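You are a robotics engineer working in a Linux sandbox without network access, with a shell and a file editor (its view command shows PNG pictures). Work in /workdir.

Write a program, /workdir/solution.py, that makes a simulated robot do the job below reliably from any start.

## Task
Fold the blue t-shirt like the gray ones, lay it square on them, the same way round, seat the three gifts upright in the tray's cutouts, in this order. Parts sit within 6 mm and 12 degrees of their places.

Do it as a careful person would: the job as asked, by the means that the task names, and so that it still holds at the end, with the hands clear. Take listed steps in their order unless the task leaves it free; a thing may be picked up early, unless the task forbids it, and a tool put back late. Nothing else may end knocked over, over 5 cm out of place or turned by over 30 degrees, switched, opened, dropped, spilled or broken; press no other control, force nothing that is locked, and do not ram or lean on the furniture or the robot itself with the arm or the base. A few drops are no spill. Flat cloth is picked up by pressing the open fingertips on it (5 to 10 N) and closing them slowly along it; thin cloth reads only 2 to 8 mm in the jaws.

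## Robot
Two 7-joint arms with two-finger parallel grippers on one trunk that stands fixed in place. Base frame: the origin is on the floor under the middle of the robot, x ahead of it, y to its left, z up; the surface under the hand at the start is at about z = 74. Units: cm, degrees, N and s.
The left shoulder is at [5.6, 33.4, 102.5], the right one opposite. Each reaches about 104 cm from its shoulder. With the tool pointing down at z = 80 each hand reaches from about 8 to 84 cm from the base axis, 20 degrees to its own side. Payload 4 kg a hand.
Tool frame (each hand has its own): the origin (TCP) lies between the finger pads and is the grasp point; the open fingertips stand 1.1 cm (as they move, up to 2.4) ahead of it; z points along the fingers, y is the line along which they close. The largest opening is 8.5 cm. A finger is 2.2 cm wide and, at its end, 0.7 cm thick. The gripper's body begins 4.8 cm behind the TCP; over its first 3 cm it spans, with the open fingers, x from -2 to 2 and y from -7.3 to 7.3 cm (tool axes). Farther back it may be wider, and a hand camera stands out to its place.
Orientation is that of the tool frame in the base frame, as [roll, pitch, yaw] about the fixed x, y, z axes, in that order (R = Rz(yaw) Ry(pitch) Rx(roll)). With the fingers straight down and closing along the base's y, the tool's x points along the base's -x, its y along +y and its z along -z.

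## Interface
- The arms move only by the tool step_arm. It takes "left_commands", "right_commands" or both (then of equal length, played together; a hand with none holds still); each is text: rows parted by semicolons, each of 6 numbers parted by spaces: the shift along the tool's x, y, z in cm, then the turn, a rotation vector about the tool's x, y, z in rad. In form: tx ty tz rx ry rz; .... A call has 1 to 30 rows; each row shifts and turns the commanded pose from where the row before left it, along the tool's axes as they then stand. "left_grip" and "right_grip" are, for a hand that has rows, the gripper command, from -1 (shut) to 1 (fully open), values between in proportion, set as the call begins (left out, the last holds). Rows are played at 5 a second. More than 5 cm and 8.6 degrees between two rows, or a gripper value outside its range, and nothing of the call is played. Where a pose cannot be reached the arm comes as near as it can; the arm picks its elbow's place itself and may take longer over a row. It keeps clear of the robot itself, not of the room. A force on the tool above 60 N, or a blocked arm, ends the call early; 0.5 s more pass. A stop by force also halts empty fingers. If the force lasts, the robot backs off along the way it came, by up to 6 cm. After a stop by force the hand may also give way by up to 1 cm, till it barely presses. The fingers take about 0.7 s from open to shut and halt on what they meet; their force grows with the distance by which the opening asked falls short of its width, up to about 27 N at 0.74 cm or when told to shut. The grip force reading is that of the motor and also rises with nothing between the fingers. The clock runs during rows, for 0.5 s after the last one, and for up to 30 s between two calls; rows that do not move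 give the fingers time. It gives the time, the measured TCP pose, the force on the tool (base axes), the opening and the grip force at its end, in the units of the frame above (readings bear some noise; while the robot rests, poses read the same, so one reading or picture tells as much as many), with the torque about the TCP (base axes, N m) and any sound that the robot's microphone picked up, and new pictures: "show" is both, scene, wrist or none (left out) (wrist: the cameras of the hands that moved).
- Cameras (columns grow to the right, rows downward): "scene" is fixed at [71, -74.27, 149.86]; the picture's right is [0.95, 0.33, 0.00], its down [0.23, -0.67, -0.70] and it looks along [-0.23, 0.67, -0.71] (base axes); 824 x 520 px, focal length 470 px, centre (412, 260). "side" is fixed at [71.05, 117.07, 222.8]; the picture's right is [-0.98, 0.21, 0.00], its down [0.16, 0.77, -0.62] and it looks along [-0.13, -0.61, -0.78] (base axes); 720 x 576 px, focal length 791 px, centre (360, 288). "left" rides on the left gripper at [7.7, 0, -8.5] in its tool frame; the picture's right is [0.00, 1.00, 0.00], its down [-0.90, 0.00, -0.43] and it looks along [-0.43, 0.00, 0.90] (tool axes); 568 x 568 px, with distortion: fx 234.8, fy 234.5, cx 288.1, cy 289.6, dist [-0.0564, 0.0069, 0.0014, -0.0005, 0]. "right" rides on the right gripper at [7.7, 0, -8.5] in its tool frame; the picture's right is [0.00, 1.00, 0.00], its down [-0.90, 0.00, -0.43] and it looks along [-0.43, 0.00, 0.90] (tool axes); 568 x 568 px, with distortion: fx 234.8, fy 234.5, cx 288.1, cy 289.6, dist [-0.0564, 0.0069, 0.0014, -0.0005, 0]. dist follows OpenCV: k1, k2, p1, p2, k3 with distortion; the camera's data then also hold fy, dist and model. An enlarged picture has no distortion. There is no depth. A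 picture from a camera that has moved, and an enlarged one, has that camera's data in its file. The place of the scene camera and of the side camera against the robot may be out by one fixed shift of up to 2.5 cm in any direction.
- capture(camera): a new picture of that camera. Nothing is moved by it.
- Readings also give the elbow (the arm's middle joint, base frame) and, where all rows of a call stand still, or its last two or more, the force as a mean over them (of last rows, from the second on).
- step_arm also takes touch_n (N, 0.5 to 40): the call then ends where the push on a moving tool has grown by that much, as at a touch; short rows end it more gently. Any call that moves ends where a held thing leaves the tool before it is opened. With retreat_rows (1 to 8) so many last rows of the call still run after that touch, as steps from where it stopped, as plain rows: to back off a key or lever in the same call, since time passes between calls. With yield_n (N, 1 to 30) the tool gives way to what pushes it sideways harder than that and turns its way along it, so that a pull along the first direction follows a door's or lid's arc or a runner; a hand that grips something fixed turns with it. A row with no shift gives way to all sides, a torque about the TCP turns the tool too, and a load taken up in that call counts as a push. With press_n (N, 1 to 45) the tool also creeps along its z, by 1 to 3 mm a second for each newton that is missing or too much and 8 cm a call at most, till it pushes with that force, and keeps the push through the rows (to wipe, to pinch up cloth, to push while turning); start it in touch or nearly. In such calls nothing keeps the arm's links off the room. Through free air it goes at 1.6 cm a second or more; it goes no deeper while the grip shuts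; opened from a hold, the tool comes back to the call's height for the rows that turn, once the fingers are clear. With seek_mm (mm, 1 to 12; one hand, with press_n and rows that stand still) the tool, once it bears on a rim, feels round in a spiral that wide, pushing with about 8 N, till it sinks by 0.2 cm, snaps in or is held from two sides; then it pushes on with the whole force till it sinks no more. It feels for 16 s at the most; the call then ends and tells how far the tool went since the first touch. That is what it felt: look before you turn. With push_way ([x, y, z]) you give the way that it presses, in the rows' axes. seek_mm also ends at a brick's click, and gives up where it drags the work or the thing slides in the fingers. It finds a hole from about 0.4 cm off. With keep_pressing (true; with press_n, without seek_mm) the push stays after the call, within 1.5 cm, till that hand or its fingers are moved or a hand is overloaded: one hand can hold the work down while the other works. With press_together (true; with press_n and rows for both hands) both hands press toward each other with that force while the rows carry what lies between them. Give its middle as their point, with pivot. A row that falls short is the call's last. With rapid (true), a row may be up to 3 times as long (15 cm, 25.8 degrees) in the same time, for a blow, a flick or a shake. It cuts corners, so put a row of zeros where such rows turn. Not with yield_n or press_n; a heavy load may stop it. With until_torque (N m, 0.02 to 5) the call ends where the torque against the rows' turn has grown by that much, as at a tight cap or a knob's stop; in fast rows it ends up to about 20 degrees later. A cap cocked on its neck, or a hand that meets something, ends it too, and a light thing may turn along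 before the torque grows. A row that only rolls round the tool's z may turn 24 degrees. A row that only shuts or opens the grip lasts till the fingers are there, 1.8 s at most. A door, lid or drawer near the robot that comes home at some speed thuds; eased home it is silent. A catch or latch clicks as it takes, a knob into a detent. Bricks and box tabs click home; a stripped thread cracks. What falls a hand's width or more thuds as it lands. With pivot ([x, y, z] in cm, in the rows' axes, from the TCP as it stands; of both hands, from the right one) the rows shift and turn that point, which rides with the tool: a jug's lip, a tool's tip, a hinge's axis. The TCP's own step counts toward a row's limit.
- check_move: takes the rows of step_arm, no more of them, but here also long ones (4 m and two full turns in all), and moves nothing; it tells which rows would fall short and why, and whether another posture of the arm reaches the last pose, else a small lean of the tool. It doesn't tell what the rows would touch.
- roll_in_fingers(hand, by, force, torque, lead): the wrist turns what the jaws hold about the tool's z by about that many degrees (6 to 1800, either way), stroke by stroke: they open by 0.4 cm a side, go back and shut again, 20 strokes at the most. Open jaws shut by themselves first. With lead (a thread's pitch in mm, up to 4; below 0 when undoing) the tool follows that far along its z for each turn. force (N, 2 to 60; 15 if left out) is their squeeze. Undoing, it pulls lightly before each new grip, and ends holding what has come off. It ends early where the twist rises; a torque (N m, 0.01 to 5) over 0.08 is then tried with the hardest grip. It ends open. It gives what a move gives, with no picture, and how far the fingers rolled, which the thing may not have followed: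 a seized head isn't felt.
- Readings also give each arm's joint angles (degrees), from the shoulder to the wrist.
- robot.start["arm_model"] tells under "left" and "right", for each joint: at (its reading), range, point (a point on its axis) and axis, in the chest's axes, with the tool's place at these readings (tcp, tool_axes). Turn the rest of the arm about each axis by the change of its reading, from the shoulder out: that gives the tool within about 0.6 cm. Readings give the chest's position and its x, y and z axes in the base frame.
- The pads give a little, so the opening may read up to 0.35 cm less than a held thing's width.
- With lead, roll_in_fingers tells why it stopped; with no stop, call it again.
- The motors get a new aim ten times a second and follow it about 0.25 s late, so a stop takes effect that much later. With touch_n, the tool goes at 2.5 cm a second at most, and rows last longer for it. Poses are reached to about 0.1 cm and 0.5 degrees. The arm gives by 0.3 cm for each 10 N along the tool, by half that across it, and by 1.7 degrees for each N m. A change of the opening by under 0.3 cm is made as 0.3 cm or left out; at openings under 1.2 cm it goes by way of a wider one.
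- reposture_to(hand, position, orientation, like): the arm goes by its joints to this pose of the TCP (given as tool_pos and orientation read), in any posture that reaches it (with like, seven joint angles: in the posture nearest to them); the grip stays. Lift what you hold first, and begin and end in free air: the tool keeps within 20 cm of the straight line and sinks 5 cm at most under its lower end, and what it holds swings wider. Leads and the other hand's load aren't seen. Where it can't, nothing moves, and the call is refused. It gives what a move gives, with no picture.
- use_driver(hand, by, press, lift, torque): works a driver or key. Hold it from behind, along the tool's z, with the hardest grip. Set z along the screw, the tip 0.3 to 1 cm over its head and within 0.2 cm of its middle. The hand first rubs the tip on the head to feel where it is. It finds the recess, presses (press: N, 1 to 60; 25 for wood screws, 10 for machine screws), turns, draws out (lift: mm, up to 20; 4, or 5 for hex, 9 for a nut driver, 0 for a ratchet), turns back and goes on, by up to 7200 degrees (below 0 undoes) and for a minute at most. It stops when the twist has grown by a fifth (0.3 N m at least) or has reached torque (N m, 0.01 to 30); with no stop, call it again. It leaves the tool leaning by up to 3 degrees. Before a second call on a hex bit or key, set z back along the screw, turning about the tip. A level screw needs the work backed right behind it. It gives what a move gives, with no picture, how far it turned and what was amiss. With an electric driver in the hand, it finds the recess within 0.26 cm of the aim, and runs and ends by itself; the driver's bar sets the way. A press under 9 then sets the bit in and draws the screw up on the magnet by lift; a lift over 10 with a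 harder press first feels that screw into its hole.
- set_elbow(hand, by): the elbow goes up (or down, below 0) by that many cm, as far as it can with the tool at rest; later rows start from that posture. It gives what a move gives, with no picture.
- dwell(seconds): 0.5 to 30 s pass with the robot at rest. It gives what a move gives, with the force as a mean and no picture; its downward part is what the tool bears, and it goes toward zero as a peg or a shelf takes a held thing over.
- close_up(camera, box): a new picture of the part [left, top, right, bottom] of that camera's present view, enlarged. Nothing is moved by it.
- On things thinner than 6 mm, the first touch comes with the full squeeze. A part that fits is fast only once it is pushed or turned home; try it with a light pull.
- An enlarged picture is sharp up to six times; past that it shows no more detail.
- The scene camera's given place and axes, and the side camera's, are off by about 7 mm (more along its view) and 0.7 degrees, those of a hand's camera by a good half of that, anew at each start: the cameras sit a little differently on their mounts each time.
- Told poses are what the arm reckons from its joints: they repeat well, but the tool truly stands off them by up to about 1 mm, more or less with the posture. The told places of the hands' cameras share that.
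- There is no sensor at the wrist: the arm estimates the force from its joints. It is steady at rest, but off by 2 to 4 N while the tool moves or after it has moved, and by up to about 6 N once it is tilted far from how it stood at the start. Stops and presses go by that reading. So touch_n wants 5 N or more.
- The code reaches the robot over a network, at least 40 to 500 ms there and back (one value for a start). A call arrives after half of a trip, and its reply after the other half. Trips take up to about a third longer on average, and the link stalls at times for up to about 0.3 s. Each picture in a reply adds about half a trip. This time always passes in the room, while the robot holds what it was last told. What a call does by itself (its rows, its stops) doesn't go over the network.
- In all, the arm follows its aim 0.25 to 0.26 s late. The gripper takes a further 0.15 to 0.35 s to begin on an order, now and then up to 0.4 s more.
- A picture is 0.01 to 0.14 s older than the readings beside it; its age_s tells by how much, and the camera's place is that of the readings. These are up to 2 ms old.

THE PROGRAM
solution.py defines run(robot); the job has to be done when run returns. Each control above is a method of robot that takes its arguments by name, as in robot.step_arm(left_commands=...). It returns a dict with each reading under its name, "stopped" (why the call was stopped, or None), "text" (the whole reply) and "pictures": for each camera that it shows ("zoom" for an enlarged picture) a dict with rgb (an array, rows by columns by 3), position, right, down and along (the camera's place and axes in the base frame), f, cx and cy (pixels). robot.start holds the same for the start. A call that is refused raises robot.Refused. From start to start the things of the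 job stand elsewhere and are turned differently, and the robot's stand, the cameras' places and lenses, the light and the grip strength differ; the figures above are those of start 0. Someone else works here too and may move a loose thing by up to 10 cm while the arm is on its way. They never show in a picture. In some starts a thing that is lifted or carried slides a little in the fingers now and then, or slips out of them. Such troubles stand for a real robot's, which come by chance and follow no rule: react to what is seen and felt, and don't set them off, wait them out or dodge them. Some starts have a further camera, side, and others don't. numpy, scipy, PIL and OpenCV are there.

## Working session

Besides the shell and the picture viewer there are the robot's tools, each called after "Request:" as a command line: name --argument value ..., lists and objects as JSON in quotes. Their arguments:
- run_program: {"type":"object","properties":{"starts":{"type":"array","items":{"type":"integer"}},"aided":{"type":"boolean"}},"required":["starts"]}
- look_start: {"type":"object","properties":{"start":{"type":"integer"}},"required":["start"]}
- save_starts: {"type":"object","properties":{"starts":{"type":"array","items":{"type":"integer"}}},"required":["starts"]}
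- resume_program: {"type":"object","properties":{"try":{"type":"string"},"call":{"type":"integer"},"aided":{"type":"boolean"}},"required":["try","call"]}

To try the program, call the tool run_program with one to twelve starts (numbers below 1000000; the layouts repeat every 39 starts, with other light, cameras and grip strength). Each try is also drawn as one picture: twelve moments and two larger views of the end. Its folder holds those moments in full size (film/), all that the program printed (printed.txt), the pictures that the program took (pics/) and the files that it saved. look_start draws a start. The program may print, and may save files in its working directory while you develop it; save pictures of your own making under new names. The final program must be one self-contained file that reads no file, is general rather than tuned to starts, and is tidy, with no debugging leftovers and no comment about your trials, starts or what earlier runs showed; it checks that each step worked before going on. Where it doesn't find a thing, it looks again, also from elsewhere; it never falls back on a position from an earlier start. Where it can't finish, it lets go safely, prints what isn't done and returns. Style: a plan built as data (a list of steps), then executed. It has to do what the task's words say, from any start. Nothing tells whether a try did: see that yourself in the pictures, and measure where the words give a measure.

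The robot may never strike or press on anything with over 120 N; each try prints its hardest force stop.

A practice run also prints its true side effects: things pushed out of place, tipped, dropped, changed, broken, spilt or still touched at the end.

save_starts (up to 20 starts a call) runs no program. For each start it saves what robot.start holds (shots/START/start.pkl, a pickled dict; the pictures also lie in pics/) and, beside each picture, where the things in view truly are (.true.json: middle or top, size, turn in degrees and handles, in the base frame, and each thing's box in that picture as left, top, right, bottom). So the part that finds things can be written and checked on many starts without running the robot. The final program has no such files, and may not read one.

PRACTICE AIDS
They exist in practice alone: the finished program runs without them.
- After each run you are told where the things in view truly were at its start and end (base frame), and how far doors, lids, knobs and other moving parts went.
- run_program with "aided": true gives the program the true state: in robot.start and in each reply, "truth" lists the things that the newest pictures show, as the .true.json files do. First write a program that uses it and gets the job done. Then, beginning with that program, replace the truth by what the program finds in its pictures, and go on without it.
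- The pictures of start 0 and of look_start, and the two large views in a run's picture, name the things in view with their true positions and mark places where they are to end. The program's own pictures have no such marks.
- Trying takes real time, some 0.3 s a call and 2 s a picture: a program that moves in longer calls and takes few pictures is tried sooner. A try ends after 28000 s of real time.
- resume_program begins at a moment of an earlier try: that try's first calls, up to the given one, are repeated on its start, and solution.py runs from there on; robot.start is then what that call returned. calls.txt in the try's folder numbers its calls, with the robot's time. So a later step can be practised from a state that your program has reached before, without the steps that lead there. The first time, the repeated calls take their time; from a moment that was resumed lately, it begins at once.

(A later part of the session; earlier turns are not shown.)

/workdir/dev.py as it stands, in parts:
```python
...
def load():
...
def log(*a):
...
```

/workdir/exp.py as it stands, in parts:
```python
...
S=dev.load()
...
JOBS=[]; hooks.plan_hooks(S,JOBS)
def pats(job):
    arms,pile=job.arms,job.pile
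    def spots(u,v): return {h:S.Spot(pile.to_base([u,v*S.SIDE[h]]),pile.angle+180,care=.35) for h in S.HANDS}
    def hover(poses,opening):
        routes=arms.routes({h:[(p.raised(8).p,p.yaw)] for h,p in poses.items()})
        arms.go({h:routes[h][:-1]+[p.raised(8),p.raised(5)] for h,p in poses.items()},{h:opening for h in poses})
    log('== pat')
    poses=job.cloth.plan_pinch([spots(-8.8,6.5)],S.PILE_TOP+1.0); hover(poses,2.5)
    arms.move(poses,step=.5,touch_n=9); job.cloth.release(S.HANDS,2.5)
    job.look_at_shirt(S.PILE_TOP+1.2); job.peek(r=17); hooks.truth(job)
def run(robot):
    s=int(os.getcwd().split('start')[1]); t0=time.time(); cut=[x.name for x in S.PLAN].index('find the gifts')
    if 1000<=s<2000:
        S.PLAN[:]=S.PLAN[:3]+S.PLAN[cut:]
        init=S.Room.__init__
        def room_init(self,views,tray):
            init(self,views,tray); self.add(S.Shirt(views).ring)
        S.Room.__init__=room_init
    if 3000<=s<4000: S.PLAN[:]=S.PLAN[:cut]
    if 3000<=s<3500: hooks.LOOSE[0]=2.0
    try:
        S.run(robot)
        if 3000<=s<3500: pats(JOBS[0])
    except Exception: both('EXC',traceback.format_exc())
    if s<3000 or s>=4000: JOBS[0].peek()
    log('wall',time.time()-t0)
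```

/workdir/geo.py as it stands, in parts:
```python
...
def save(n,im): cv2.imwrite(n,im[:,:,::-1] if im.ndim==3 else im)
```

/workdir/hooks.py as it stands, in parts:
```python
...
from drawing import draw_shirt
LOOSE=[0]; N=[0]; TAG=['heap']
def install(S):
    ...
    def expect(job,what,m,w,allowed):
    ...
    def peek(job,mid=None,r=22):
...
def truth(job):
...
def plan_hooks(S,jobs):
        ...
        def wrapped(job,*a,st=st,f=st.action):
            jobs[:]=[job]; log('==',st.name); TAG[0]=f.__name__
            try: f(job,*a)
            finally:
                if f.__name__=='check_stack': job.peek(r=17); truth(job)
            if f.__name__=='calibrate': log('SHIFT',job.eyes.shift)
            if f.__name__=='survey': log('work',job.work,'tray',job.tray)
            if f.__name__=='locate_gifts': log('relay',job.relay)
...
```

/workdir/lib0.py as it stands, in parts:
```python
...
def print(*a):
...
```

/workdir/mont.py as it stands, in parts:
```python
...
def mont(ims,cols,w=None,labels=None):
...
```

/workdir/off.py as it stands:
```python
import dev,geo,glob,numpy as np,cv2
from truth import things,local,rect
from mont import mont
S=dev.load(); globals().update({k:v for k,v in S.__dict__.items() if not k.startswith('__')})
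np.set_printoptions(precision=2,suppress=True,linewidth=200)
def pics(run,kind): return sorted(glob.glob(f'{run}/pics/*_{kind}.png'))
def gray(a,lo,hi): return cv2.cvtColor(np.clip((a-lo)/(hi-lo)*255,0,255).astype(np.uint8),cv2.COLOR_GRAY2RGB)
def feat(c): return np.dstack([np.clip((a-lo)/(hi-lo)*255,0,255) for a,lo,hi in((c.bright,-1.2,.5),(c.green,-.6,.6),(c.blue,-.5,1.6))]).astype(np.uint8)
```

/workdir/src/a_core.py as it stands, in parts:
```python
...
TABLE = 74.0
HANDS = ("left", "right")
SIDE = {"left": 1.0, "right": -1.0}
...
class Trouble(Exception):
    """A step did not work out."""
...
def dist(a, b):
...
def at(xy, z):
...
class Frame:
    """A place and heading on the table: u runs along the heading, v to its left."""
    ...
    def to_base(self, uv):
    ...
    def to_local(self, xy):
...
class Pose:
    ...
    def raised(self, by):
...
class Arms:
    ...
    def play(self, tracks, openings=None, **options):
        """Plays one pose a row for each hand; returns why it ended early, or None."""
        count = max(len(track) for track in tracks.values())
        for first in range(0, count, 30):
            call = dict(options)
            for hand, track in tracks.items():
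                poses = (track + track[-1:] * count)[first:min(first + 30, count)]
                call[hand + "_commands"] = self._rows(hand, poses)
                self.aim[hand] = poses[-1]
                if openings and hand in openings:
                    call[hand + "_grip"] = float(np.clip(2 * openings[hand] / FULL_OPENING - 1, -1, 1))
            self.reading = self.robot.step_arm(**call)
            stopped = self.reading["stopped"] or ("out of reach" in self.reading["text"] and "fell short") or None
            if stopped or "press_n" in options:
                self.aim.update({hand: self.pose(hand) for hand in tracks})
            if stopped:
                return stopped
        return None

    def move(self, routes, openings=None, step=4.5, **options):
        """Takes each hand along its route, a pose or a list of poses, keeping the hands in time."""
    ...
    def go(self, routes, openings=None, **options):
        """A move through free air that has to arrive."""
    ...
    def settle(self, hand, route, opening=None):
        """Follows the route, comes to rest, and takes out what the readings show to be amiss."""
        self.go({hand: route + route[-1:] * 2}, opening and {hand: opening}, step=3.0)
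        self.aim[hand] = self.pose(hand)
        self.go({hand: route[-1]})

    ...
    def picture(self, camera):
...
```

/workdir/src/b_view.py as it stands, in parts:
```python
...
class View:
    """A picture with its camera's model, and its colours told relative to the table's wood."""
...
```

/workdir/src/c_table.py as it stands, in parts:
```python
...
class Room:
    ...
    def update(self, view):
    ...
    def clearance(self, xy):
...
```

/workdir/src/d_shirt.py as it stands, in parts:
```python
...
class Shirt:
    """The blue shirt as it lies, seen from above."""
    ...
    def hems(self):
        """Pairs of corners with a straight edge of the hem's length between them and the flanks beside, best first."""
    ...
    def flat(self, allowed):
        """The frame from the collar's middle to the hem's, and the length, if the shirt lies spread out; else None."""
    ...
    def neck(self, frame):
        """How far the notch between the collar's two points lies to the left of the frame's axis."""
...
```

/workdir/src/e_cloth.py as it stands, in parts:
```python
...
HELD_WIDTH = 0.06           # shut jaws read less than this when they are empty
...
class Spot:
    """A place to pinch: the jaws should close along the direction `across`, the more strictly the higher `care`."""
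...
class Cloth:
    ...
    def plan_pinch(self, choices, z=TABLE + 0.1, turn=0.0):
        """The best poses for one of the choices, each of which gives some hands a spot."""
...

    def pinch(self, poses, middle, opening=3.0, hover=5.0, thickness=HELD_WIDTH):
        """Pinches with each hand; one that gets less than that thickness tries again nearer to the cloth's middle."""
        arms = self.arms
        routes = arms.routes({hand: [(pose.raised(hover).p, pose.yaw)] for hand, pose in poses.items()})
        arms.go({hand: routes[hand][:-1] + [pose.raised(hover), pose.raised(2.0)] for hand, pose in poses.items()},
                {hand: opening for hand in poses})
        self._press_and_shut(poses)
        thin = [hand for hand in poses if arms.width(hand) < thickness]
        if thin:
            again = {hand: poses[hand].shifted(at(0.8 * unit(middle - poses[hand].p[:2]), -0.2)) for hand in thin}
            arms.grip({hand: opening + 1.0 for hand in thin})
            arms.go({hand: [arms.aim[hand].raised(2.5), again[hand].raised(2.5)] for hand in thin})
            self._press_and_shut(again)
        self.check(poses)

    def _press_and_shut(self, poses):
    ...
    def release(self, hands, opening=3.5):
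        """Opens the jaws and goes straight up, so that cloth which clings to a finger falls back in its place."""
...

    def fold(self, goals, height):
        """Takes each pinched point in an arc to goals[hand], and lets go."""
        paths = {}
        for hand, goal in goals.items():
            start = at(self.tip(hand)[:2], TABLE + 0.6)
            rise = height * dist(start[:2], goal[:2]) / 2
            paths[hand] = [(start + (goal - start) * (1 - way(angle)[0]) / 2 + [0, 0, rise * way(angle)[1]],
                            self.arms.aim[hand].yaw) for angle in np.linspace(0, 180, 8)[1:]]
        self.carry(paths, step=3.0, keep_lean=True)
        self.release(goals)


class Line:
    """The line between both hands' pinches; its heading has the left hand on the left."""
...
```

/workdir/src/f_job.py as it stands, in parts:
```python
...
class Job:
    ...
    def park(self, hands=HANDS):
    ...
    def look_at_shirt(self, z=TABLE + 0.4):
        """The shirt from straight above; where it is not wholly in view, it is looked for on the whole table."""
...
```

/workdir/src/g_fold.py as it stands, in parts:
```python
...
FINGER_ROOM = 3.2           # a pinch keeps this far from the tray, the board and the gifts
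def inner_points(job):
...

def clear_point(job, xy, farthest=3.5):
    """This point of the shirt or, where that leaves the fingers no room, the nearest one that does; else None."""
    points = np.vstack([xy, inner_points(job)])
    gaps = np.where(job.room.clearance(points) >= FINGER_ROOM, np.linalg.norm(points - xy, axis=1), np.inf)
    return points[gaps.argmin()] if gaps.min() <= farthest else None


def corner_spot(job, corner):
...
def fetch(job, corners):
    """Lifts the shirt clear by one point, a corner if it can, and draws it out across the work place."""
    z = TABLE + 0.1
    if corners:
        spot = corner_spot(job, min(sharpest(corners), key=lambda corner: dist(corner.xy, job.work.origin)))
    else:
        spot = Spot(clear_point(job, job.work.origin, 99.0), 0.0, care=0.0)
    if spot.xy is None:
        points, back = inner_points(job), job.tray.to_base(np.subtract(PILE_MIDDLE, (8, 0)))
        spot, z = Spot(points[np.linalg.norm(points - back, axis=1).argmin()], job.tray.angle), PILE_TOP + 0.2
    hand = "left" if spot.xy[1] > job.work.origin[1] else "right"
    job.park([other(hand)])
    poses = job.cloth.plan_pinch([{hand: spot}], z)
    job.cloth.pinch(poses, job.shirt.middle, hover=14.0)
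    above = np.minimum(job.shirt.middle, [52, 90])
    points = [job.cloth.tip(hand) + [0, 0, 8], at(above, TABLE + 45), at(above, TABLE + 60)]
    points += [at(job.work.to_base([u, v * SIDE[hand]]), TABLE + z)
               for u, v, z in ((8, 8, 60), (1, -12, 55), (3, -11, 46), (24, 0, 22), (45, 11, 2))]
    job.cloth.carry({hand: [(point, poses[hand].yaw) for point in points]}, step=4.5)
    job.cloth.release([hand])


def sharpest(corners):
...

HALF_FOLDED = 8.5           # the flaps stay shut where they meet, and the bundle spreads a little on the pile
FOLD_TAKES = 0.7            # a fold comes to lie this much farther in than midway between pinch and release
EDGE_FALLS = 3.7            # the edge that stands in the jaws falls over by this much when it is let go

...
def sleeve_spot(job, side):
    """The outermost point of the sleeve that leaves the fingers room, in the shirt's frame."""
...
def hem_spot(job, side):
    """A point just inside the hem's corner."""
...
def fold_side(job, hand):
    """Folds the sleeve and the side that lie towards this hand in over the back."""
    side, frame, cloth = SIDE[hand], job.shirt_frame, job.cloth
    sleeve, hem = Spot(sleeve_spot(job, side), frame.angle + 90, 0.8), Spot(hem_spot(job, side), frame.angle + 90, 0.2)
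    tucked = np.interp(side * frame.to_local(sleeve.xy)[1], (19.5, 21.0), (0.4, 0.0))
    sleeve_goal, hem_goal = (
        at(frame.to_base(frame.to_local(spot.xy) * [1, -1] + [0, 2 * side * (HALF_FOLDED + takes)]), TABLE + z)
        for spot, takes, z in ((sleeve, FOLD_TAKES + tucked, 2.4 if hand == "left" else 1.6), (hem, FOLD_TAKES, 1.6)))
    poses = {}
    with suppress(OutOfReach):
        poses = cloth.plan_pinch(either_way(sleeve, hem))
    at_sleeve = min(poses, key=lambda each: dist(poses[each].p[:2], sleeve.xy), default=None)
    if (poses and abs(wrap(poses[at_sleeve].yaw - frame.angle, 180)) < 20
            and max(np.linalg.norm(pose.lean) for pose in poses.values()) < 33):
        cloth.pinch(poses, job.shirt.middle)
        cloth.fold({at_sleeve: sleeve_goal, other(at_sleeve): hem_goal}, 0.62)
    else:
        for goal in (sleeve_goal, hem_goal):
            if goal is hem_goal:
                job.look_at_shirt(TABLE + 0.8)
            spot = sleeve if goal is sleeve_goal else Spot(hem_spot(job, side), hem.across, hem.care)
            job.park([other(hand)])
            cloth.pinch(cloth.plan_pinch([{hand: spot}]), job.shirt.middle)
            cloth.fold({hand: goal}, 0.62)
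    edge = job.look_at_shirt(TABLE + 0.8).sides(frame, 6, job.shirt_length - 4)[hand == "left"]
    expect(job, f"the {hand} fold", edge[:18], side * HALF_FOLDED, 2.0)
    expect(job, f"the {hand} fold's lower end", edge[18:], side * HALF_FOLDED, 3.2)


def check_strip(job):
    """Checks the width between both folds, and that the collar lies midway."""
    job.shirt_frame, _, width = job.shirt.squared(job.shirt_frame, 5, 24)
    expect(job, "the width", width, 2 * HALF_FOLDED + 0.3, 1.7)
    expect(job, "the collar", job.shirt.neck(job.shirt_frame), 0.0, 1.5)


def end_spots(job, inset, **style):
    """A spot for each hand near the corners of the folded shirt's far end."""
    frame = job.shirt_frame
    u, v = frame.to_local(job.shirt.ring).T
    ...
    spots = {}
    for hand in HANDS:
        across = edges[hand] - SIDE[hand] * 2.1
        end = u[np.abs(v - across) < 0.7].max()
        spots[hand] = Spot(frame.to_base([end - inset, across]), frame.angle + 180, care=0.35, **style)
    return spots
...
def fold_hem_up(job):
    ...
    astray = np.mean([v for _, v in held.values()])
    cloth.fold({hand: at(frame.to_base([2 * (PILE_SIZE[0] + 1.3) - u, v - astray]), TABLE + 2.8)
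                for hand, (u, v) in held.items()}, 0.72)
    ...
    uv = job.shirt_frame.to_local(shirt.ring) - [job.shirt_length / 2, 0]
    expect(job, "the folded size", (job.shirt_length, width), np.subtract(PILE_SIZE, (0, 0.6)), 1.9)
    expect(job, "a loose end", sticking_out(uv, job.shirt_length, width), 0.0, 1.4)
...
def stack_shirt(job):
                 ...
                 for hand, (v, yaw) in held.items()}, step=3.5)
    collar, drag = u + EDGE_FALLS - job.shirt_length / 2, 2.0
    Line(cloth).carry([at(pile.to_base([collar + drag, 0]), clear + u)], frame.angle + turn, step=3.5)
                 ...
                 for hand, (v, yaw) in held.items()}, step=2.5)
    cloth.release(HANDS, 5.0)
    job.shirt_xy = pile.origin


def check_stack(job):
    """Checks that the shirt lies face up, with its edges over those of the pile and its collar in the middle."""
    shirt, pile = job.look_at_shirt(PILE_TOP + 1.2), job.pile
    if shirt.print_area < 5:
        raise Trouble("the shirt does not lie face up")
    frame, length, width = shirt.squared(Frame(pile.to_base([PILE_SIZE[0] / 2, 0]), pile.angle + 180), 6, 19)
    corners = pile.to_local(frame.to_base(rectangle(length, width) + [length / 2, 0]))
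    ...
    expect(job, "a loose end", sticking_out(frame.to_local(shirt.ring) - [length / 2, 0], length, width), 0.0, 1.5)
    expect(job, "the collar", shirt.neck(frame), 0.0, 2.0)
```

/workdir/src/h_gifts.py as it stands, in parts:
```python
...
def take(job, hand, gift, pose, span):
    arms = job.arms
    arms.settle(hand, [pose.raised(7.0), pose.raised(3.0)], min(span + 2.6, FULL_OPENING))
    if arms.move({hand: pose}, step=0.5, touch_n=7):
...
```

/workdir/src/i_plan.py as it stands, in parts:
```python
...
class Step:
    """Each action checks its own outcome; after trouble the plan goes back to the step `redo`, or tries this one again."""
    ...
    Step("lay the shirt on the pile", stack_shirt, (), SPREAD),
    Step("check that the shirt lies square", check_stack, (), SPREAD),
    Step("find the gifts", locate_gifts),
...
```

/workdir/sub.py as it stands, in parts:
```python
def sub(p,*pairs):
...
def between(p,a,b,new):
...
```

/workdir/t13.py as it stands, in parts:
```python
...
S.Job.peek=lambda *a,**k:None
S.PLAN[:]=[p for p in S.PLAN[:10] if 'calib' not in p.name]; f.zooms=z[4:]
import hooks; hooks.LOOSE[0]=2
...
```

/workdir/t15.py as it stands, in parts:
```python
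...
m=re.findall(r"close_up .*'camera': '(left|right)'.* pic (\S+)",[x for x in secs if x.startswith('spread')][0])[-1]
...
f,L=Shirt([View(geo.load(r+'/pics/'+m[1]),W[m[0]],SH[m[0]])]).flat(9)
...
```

```bash
cd /workdir; sed -n '/^def fold_side/,/^def check_strip/p' src/g_fold.py | head -12; sed -n '/^def hem_spot/,/^def fold_side/p' src/g_fold.py; cat >> t15.py <<'E'
class J: pass
job=J(); job.shirt=Shirt([View(geo.load(r+'/pics/'+m[1]),W[m[0]],SH[m[0]])]); job.shirt_frame=f; job.room=J(); job.room.clearance=lambda xy:np.full(np.shape(xy)[:-1],9.)
for side in(-1,1): print(f.to_local(sleeve_spot(job,side)),f.to_local(hem_spot(job,side)))
print([ (x[2],job.shirt.fit(Frame(x[2].to_base([43,0]),x[2].angle+180),43)) for x in job.shirt.hems()], job.shirt.flat(1.4))
E
python3 t15.py runs/017_start3029 | tail -3; grep -A12 "fold the shirt's right" runs/017_start3029/log.txt | cut -c1-200
```

```text
def fold_side(job, hand):
    """Folds the sleeve and the side that lie towards this hand in over the back."""
    side, frame, cloth = SIDE[hand], job.shirt_frame, job.cloth
    sleeve, hem = Spot(sleeve_spot(job, side), frame.angle + 90, 0.8), Spot(hem_spot(job, side), frame.angle + 90, 0.2)
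    tucked = np.interp(side * frame.to_local(sleeve.xy)[1], (19.5, 21.0), (0.4, 0.0))
    sleeve_goal, hem_goal = (
        at(frame.to_base(frame.to_local(spot.xy) * [1, -1] + [0, 2 * side * (HALF_FOLDED + takes)]), TABLE + z)
        for spot, takes, z in ((sleeve, FOLD_TAKES + tucked, 2.4 if hand == "left" else 1.6), (hem, FOLD_TAKES, 1.6)))
    poses = {}
    with suppress(OutOfReach):
        poses = cloth.plan_pinch(either_way(sleeve, hem))
    at_sleeve = min(poses, key=lambda each: dist(poses[each].p[:2], sleeve.xy), default=None)
def hem_spot(job, side):
    """A point just inside the hem's corner."""
    uv = job.shirt_frame.to_local(job.shirt.ring) * [1, side]
    corner = uv[np.argmax(uv.sum(1))]
    return clear_point(job, job.shirt_frame.to_base((corner - [1.6, 0.7]) * [1, side]), np.inf)


def fold_side(job, hand):
[ 12.02 -19.74] [ 41.28 -14.57]
[11.05 20.65] [41.11 15.45]
[(Frame(origin=array([77.45, 10.58]), angle=183.90564528616952), (Frame(origin=array([34.8 ,  6.95]), angle=np.float64(364.26273999228715)), 0.5877070403915928))] (Frame(origin=array([34.77,  7.45]), angle=3.5993423663130186), np.float64(43.513176848640725))
== fold the shirt's right side in
#42 step_arm 13s sim 4.6 T=130.1
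    l [76.16, -3.38, 78.26] [-179.1, -17.7, -11.1] F[-1.9, 2.3, 0.1] w2.99/0.1 J[30, 71, 2, 34, 6, 58, -21]
    r [48.21, -12.13, 78.58] [179.5, -0.4, 3.3] F[-0.3, 1.7, 0.9] w3.04/0.0 J[24, 41, -4, 101, 5, 38, -28]
#43 step_arm 13s sim 1.5 T=131.6
    l [76.26, -3.41, 76.77] [-179.2, -17.9, -11.1] F[-3.2, 2.0, 5.7] w2.99/0.0 J[30, 72, 2, 34, 6, 57, -21]
    r [48.25, -12.18, 76.77] [179.6, -0.4, 3.3] F[-1.5, 0.6, 5.0] w3.04/0.3 J[24, 43, -4, 101, 5, 36, -28]
#44 step_arm 74s sim 6.3 T=137.9
    l [76.35, -3.35, 76.8] [-179.1, -18.0, -11.0] F[-1.1, 1.9, 5.5] w0.41/7.3 J[30, 72, 2, 34, 6, 57, -21]
    r [48.28, -12.09, 76.8] [179.7, -0.6, 3.3] F[0.1, 2.2, 4.5] w0.36/30.0 J[24, 43, -4, 101, 5, 35, -28]
#45 step_arm 41s sim 3.6 T=141.5
    l [75.53, 7.36, 77.68] [-179.2, -17.6, -11.0] F[-0.4, 1.0, -0.4] w0.41/7.6 J[22, 62, 0, 56, 6, 45, -14]
    r [46.61, 7.9, 77.84] [-172.5, -9.4, 2.7] F[-0.2, 0.5, 0.2] w0.36/29.1 J[44, 46, -2, 92, 4, 30, -45]
```

```bash
cd /workdir; python3 brief.py runs/017_start3029 1 58 | grep -v close | cut -c1-170 | sed 's/ [0-9]*s sim [0-9.]*//' | head -75
```

```text
#1 repos  l[48.0,30.0,116.0]F[-1,1,-1]w8.52/0.0
#2 repos  r[48.0,-30.0,116.0]F[0,1,0]w8.52/0.1
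#3   l[48.0,30.0,116.0]F[-1,0,-1]w8.52/0.0 r[48.1,-30.0,116.0]F[-1,1,0]w8.52/0.1
#4 captu 2s {'camera': 'left'} pic 006_left.png
#5 captu 2s {'camera': 'right'} pic 007_right.png
   work Frame(origin=array([33.,  8.]), angle=0) tray Frame(origin=array([ 60.5, -30. ]), angle=6)
   == calibrate the left camera
#6   r[40.0,-48.0,107.9]F[-2,0,0]w8.52/0.1
#7   l[52.7,49.1,91.1]F[1,1,-1]w8.52/0.0
#9   l[55.3,33.9,91.1]F[0,1,0]w8.52/0.1
   SHIFT {'left': array([ 0.31696463, -0.06479685, -0.03103352]), 'right': array([0., 0., 0.])}
   == calibrate the right camera
#11   l[40.0,48.0,108.0]F[-1,2,-1]w8.52/0.0
#12   r[55.0,-22.8,93.2]F[-1,-1,0]w8.52/0.0
#14   r[55.8,-38.2,93.1]F[0,0,0]w8.52/0.1
   SHIFT {'left': array([ 0.31696463, -0.06479685, -0.03103352]), 'right': array([-0.53689041, -0.24989324, -0.11
   == spread the shirt out face down
#16   l[51.4,10.5,115.8]F[-1,2,0]w8.52/0.1 r[42.1,-27.4,108.0]F[0,0,0]w8.52/0.0
   LOOK 1 spread_shirt area 296 print 0 whole True hems 0 [57.6 10.7]
   >> shake_out
#18   l[51.3,19.3,78.4]F[-1,-1,-2]w3.04/0.0 r[62.5,1.4,78.6]F[-3,0,1]w3.04/0.1
#19   l[51.4,19.3,76.7]F[-2,1,3]w3.04/0.5 r[62.4,1.5,76.7]F[0,0,2]w3.04/0.2
#20   l[51.4,19.2,76.7]F[0,0,4]w0.36/9.2 r[62.5,1.5,76.7]F[0,-1,3]w0.44/9.3
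#21   l[50.3,19.6,114.4]F[1,3,-2]w0.36/8.3 r[61.0,1.2,114.4]F[-1,2,0]w0.44/8.7
#22   l[40.9,18.6,122.3]F[0,1,0]w0.36/8.4 r[40.9,-2.7,122.4]F[-2,1,-1]w0.44/8.4
#23   l[40.9,32.9,122.3]F[1,-3,0]w0.36/8.5 r[40.9,-17.2,122.2]F[-1,3,1]w0.44/9.0
#24   l[40.9,33.7,122.3]F[0,-5,-1]w0.36/8.4 r[40.9,-18.1,122.2]F[-1,7,0]w0.44/8.8
#25   l[63.0,33.0,86.3]F[-1,-2,0]w0.36/9.0 r[63.1,-17.1,86.3]F[-1,3,0]w0.44/8.3
#26   l[73.9,22.8,78.8]F[-1,2,0]w0.36/8.3 r[74.0,-7.0,78.8]F[-1,1,0]w0.44/7.9
#27   l[73.9,22.8,78.8]F[-1,2,0]w3.55/0.1 r[73.9,-7.0,78.8]F[0,0,0]w3.52/0.1
#28   l[74.0,22.8,99.9]F[-2,1,0]w3.55/0.1 r[73.9,-7.2,99.9]F[0,2,0]w3.52/0.1
#29   l[48.0,7.8,116.0]F[2,2,0]w3.55/0.1 r[42.1,-30.1,107.8]F[-1,0,0]w3.52/0.0
   LOOK 2 shake_out area 969 print 0 whole True hems 2 [58.8  7.3]
#31   l[43.3,18.9,78.4]F[0,0,0]w3.04/0.1 r[48.0,-8.7,78.3]F[-3,0,1]w3.04/0.0
#32   l[43.3,18.9,76.6]F[0,2,4]w3.04/0.0 r[48.0,-8.8,76.6]F[-1,0,4]w3.04/0.4
#33   l[43.4,18.8,76.7]F[0,3,3]w0.41/10.8 r[48.0,-8.8,76.7]F[-2,1,4]w0.41/29.6
#34   l[49.9,20.1,114.2]F[-2,1,0]w0.41/9.6 r[54.5,-7.8,114.3]F[-1,0,-1]w0.41/30.3
#35   l[40.9,22.1,122.3]F[0,1,0]w0.41/9.9 r[40.9,-6.4,122.3]F[2,1,0]w0.41/30.1
#36   l[40.9,24.1,122.3]F[-1,-3,-1]w0.41/10.1 r[40.8,-8.3,122.3]F[0,5,0]w0.36/29.7 ! stopped in row 5 (right hand): the force on the tool changed by as much a
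   >> lay_flat
#37   l[73.8,24.1,77.7]F[0,-2,-1]w0.41/10.5 r[73.9,-7.8,78.0]F[0,4,1]w0.32/29.8
#38   l[73.9,24.3,77.6]F[1,1,-1]w3.49/0.0 r[74.0,-8.2,77.9]F[0,1,1]w3.52/0.0
#39   l[73.9,24.1,99.9]F[0,1,-1]w3.49/0.1 r[74.0,-8.0,100.1]F[-2,1,0]w3.52/0.1
#40   l[48.0,8.3,115.8]F[-1,2,0]w3.49/0.1 r[42.0,-30.4,108.1]F[1,1,0]w3.52/0.1
   LOOK 3 lay_flat area 1424 print 0 whole True hems 1 [56.4  8.7]
   == fold the shirt's right side in
#42   l[76.2,-3.4,78.3]F[-2,2,0]w2.99/0.1 r[48.2,-12.1,78.6]F[0,2,1]w3.04/0.0
#43   l[76.3,-3.4,76.8]F[-3,2,6]w2.99/0.0 r[48.2,-12.2,76.8]F[-2,1,5]w3.04/0.3
#44   l[76.3,-3.4,76.8]F[-1,2,6]w0.41/7.3 r[48.3,-12.1,76.8]F[0,2,4]w0.36/30.0
#45   l[75.5,7.4,77.7]F[0,1,0]w0.41/7.6 r[46.6,7.9,77.8]F[0,0,0]w0.36/29.1
#46   l[75.5,7.3,77.7]F[0,1,-1]w3.52/0.2 r[46.6,7.9,77.8]F[-1,2,0]w3.55/0.1
#47   l[75.6,7.0,99.8]F[-2,2,0]w3.52/0.1 r[46.6,8.1,99.8]F[0,1,0]w3.55/0.2
#48   l[50.5,9.0,115.8]F[-1,2,0]w3.52/0.1 r[42.0,-29.6,108.2]F[-1,1,0]w3.55/0.1
   LOOK 4 fold_side area 1056 print 0 whole True hems 0 [56.5 12.8]
   EXPECT the right fold off -0.6..-0.1 allowed 2.0
   EXPECT the right fold's lower end off -0.0..1.1 allowed 3.2
   == fold the shirt's left side in
#50   r[40.0,-48.3,108.3]F[-1,0,0]w3.55/0.1
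#51   l[44.3,29.3,78.6]F[0,0,-1]w2.99/0.0
#52   l[44.4,29.3,76.7]F[1,1,2]w2.99/0.0
#53   l[44.4,29.3,76.7]F[0,0,0]w0.15/29.3
#54   l[45.9,7.2,78.6]F[-1,2,0]w0.15/29.8
#55   l[45.9,7.3,78.6]F[-1,2,0]w3.49/0.0
#56   l[45.9,6.9,99.9]F[0,1,0]w3.49/0.1
#57   l[50.6,13.0,115.8]F[-1,1,-1]w3.49/0.0 r[42.0,-25.5,108.2]F[-1,1,1]w3.55/0.0
   LOOK 5 fold_side area 824 print 0 whole True hems 0 [57.2  9.9]
```

```bash
cd /workdir; for s in 3021 3008; do python3 brief.py runs/017_start$s 91 94 | cut -c1-150| head -4; done; python3 brief.py runs/017_start3004 84 92 | cut -c1-170; python3 - <<'E'
import cv2,glob
from mont import mont
fs=sorted(glob.glob('/workdir/runs/017_start3004/look0[5789]*'))+sorted(glob.glob('/workdir/runs/017_start3011/look0[678]*'))+sorted(glob.glob('/workdir/runs/017_start3003/look08*'))
cv2.imwrite('v/a.png',mont([cv2.imread(f) for f in fs],4,400))
E
```

```text
#91  14s sim 2.6  l[39.1,-8.7,82.0]F[1,2,2]w2.47/0.5 r[36.2,-21.5,82.3]F[1,0,2]w2.52/0.1
#92  12s sim 1.3  l[39.1,-8.7,82.1]F[1,2,2]w2.47/0.2 r[36.3,-21.5,82.3]F[1,0,2]w2.47/0.1
#93  10s sim 1.7  l[39.0,-8.6,100.0]F[2,0,1]w2.47/0.2 r[36.2,-21.4,100.2]F[0,0,0]w2.47/0.1
#94  4s sim 3.6  l[42.0,21.0,108.0]F[2,-1,0]w2.47/0.0 r[40.7,-17.1,116.2]F[0,0,-1]w2.47/0.1
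#91  18s sim 2.6  l[39.6,-12.9,82.1]F[-1,1,5]w2.49/0.6 r[34.8,-25.5,82.3]F[1,-2,1]w2.49/0.8
#92  17s sim 1.5  l[39.6,-12.9,82.1]F[-1,1,5]w2.49/0.1 r[34.8,-25.5,82.2]F[0,-1,1]w2.49/0.1
#93  13s sim 1.7  l[39.5,-12.8,99.9]F[0,1,0]w2.49/0.0 r[34.8,-25.4,100.2]F[0,-1,-1]w2.49/0.0
#94  4s sim 3.7  l[42.0,20.1,107.9]F[0,0,0]w2.49/0.1 r[39.1,-22.5,116.2]F[0,0,-1]w2.49/0.1
#84  18s sim 2.3  r[72.2,-5.8,76.7]F[0,0,1]w5.02/0.0
#85  10s sim 1.3  r[71.4,-5.6,78.9]F[0,0,1]w5.02/0.0
#86  14s sim 1.7  r[71.4,-5.6,76.7]F[-1,-1,4]w5.02/0.9
#87  54s sim 6.3  r[71.5,-5.5,76.9]F[-1,0,5]w0.3/13.1
#88  35s sim 4.6  l[41.3,9.0,79.0]F[1,0,1]w0.3/33.3 r[39.4,-2.6,79.1]F[0,0,0]w0.27/11.6
#89  16s sim 2.1  l[41.5,9.0,79.0]F[-1,1,0]w3.53/0.1 r[39.3,-2.5,79.1]F[0,0,0]w3.5/0.1
#90  10s sim 2.9  l[41.4,8.8,99.8]F[0,0,0]w3.53/0.0 r[39.4,-2.3,99.9]F[0,-1,0]w3.5/0.0
#91  3s sim 3.1  l[45.9,2.2,115.8]F[-1,1,-1]w3.53/0.0 r[42.0,-36.7,108.4]F[0,1,-1]w3.5/0.1
#92 close 1s {'camera': 'left', 'box': [83, 0, 515
   LOOK 8 fold_hem_up area 404 print 0 whole True hems 0 [45.2  2. ]
   EXPECT the folded size off [0.0, 0.3] allowed 1.9
   EXPECT a loose end off [0.4] allowed 1.4
   == lay the shirt on the pile
```

View /workdir/v/a.png

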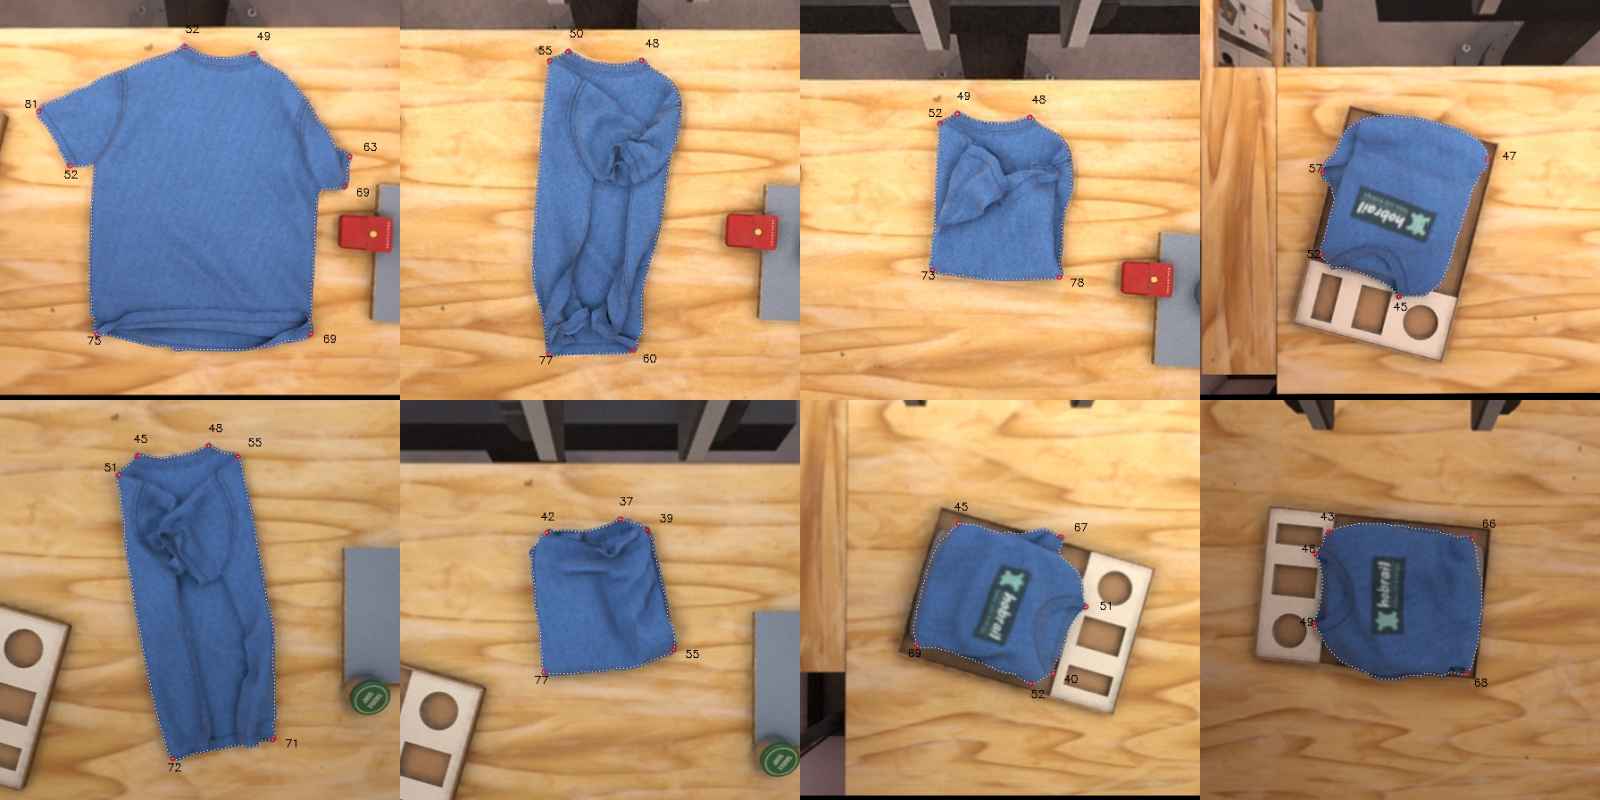

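```bash
cd /workdir; cat > e2.py <<'E'
from sub import *
sub('src/a_core.py',('''        count = max(len(track) for track in tracks.values())
        for first''','''        count, stopped = max(len(track) for track in tracks.values()), None
        for first'''),
('''            if stopped or "press_n" in options:
                self.aim.update({hand: self.pose(hand) for hand in tracks})
            if stopped:
                return stopped
        return None
''','''            if stopped:
                break
        self.aim.update({hand: self.pose(hand) for hand in tracks})
        return stopped
'''),
('''        self.aim[hand] = self.pose(hand)
        self.go({hand: route[-1]})''','''        self.go({hand: route[-1]})'''))
between('src/e_cloth.py','    def pinch(self','        self._press_and_shut(poses)\n        thin','''    def _approach(self, poses, opening, hover):
        routes = self.arms.routes({hand: [(pose.raised(hover).p, pose.yaw)] for hand, pose in poses.items()})
        self.arms.go({hand: routes[hand][:-1] + [pose.raised(hover), pose.raised(min(hover - 2, 3.0))]
                      for hand, pose in poses.items()}, {hand: opening for hand in poses})

    def pinch(self, poses, middle, opening=3.0, hover=5.0, thickness=HELD_WIDTH):
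        """Pinches with each hand; one that gets less than that thickness tries again nearer to the cloth's middle."""
        arms = self.arms
        self._approach(poses, opening, hover)
''')
sub('src/e_cloth.py',('pose.raised(min(hover - 2, 3.0))','pose.raised(3.0)'),
('''    def fold(self, goals''','''    def pat(self, spots, z):
        """Presses the cloth down with the fingertips."""
        poses = self.plan_pinch([spots], z)
        self._approach(poses, 2.5, 8.0)
        self.arms.move(poses, step=0.5, touch_n=9)
        self.release(poses, 2.5)

    def fold(self, goals'''))
sub('src/g_fold.py',
('''HALF_FOLDED = 8.5           # the flaps stay shut where they meet, and the bundle spreads a little on the pile
FOLD_TAKES = 0.7            # a fold comes to lie this much farther in than midway between pinch and release
''','''HALF_CHEST, HALF_HEM = 8.5, 7.7             # the hem end is narrower, so that it stays hidden under the chest
FOLD_TAKES = {"right": 0.9, "left": 0.4}    # a fold lies this much farther in than midway between pinch and release
SPREADS = (1.7, 1.1)        # the folded shirt grows by this much in length and width when it is laid on the pile
'''),
('''    tucked = np.interp(side * frame.to_local(sleeve.xy)[1], (19.5, 21.0), (0.4, 0.0))
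''',''),
('''2 * side * (HALF_FOLDED + takes)]), TABLE + z)
        for spot, takes, z in ((sleeve, FOLD_TAKES + tucked, 2.4 if hand == "left" else 1.6), (hem, FOLD_TAKES, 1.6)))''',
'''2 * side * (half + FOLD_TAKES[hand])]), TABLE + z)
        for spot, half, z in ((sleeve, HALF_CHEST, 2.4 if hand == "left" else 1.6), (hem, HALF_HEM, 1.6)))'''),
('edge[:18], side * HALF_FOLDED, 2.0','edge[:18], side * HALF_CHEST, 2.0'),('edge[18:], side * HALF_FOLDED, 3.2','edge[18:], side * HALF_HEM, 3.0'),
('width, 2 * HALF_FOLDED + 0.3, 1.7','width, 2 * HALF_CHEST + 0.2, 1.4'),
('        end = u[np.abs(v - across) < 0.7].max()\n','        end = min(u[np.abs(v - across) < 0.7].max(), job.shirt_length + 0.5)\n'),
('2 * (PILE_SIZE[0] + 1.3) - u','2 * (PILE_SIZE[0] + 1.1) - u'),
('np.subtract(PILE_SIZE, (0, 0.6)), 1.9','np.subtract(PILE_SIZE, SPREADS), 1.9'),
('u + EDGE_FALLS - job.shirt_length / 2, 2.0','u + EDGE_FALLS - (job.shirt_length + SPREADS[0]) / 2, 2.0'),
('''    cloth.release(HANDS, 5.0)
    job.shirt_xy = pile.origin
''','''    cloth.release(HANDS, 5.0)
    job.shirt_xy = pile.origin


def smooth_shirt(job):
    """Pats down the corners by which the shirt was carried."""
    pile = job.pile
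    job.cloth.pat({hand: Spot(pile.to_base([2.3 - PILE_SIZE[0] / 2, 6.5 * SIDE[hand]]), pile.angle + 180, care=0.35)
                   for hand in HANDS}, PILE_TOP + 0.7)
'''),
('''    expect(job, "the collar", shirt.neck(frame), 0.0, 2.0)
''',''),
('''    z = TABLE + 0.1
    if corners:
        spot = corner_spot(job, min(sharpest(corners), key=lambda corner: dist(corner.xy, job.work.origin)))
    else:
        spot = Spot(clear_point(job, job.work.origin, 99.0), 0.0, care=0.0)
    if spot.xy is None:
        points, back = inner_points(job), job.tray.to_base(np.subtract(PILE_MIDDLE, (8, 0)))
        spot, z = Spot(points[np.linalg.norm(points - back, axis=1).argmin()], job.tray.angle), PILE_TOP + 0.2
''','''    z = TABLE + 0.1
    if corners:
        spot = corner_spot(job, min(sharpest(corners), key=lambda corner: dist(corner.xy, job.work.origin)))
    else:
        spot = Spot(clear_point(job, nearest_point(job, job.work.origin), np.inf), 0.0, care=0.0)
    if spot.xy is None:
        spot = Spot(nearest_point(job, job.tray.to_base(np.subtract(PILE_MIDDLE, (7, 0)))), job.tray.angle)
        z = PILE_TOP + 0.5
'''),
('''def clear_point(job, xy, farthest=3.5):
    """This point of the shirt or, where that leaves the fingers no room, the nearest one that does; else None."""
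    points = np.vstack([xy, inner_points(job)])
    gaps = np.where(job.room.clearance(points) >= FINGER_ROOM, np.linalg.norm(points - xy, axis=1), np.inf)
    return points[gaps.argmin()] if gaps.min() <= farthest else None
''','''def nearest_point(job, xy):
    return min(inner_points(job), key=lambda point: dist(point, xy))


def clear_point(job, xy, farthest=3.5):
    """This point of the shirt or, where that leaves the fingers no room, the nearest one that does; else None."""
    points = np.vstack([xy, inner_points(job)])
    gaps = np.where(job.room.clearance(points) >= FINGER_ROOM, np.linalg.norm(points - xy, axis=1), np.inf)
    return points[gaps.argmin()] if gaps.min() < farthest else None
'''))
sub('src/i_plan.py',('''    Step("check that the shirt lies''','''    Step("pat the shirt smooth", smooth_shirt),
    Step("check that the shirt lies'''))
between('exp.py','def pats','def run','''def pats(job):
    pile=job.pile
    def show(tag): log('== '+tag); job.look_at_shirt(S.PILE_TOP+1.2); hooks.truth(job)
    def spots(u,v): return {h:S.Spot(pile.to_base([u,v*S.SIDE[h]]),pile.angle+180,care=.35) for h in S.HANDS}
    job.park(['left']); job.cloth.pat({'right':S.Spot(pile.to_base([-9,0]),pile.angle+90,care=.35)},S.PILE_TOP+.7); show('pat middle')
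    job.cloth.pat(spots(1,5.5),S.PILE_TOP+1.0); show('pat chest'); job.peek(r=17)
''')
sub('exp.py',('''    if 3000<=s<3500: hooks.LOOSE[0]=2.0
''','''    if 3000<=s<4000: hooks.LOOSE[0]=2.0; hang_pictures()
    if 3500<=s<3600: hooks.FORCE[0]=1
'''),('def run(robot)','''def hang_pictures():
    carry=S.Line.carry
    def g(self,points,*a,**k):
        carry(self,points,*a,**k)
        if hooks.TAG[0]=='stack_shirt':
            JOBS[0].peek(S.at(JOBS[0].pile.origin,90),26)
            for h in S.HANDS: hooks.N[0]+=1; geo.save(f'look{hooks.N[0]:02d}_hang.png',self.cloth.arms.picture(h)['rgb'])
    S.Line.carry=g
def run(robot)'''))
sub('hooks.py',("LOOSE=[0];","FORCE=[0]; LOOSE=[0];"),("            if f.__name__=='calibrate'","            if f.__name__=='check_stack' and FORCE[0]: FORCE[0]=0; raise S.Trouble('forced')\n            if f.__name__=='calibrate'"))
E
python3 e2.py; sed -i 's/S.PLAN\[:10\]/S.PLAN[:11]/; s/pics(.square.)\*2/pics("square")*4/' t13.py; python3 t13.py 2>&1 | tail -8 | cut -c1-200; grep -n "clear_point(.*np.inf" src/*.py
```

```text
EXPECT a corner off [-0.5, 0.9, -1.6, 1.4, -1.9, -0.3, -0.9, -0.8] allowed 2.5
EXPECT a loose end off [0.6] allowed 1.5
The shirt lies folded on the pile and the three gifts are seated.
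== pat middle
LOOK 6 check_stack area 353 print 18 whole True hems 0 [ 44.1 -35.4]
== pat chest
LOOK 7 check_stack area 353 print 18 whole True hems 0 [ 44.1 -35.4]

src/g_fold.py:45:    spots = [Spot(clear_point(job, corner.xy + 1.6 * unit(frame.origin - corner.xy) + 0.9 * way(frame.angle), np.inf),
src/g_fold.py:95:        spot = Spot(clear_point(job, nearest_point(job, job.work.origin), np.inf), 0.0, care=0.0)
src/g_fold.py:209:    return clear_point(job, job.shirt_frame.to_base((corner - [1.6, 0.7]) * [1, side]), np.inf)
```

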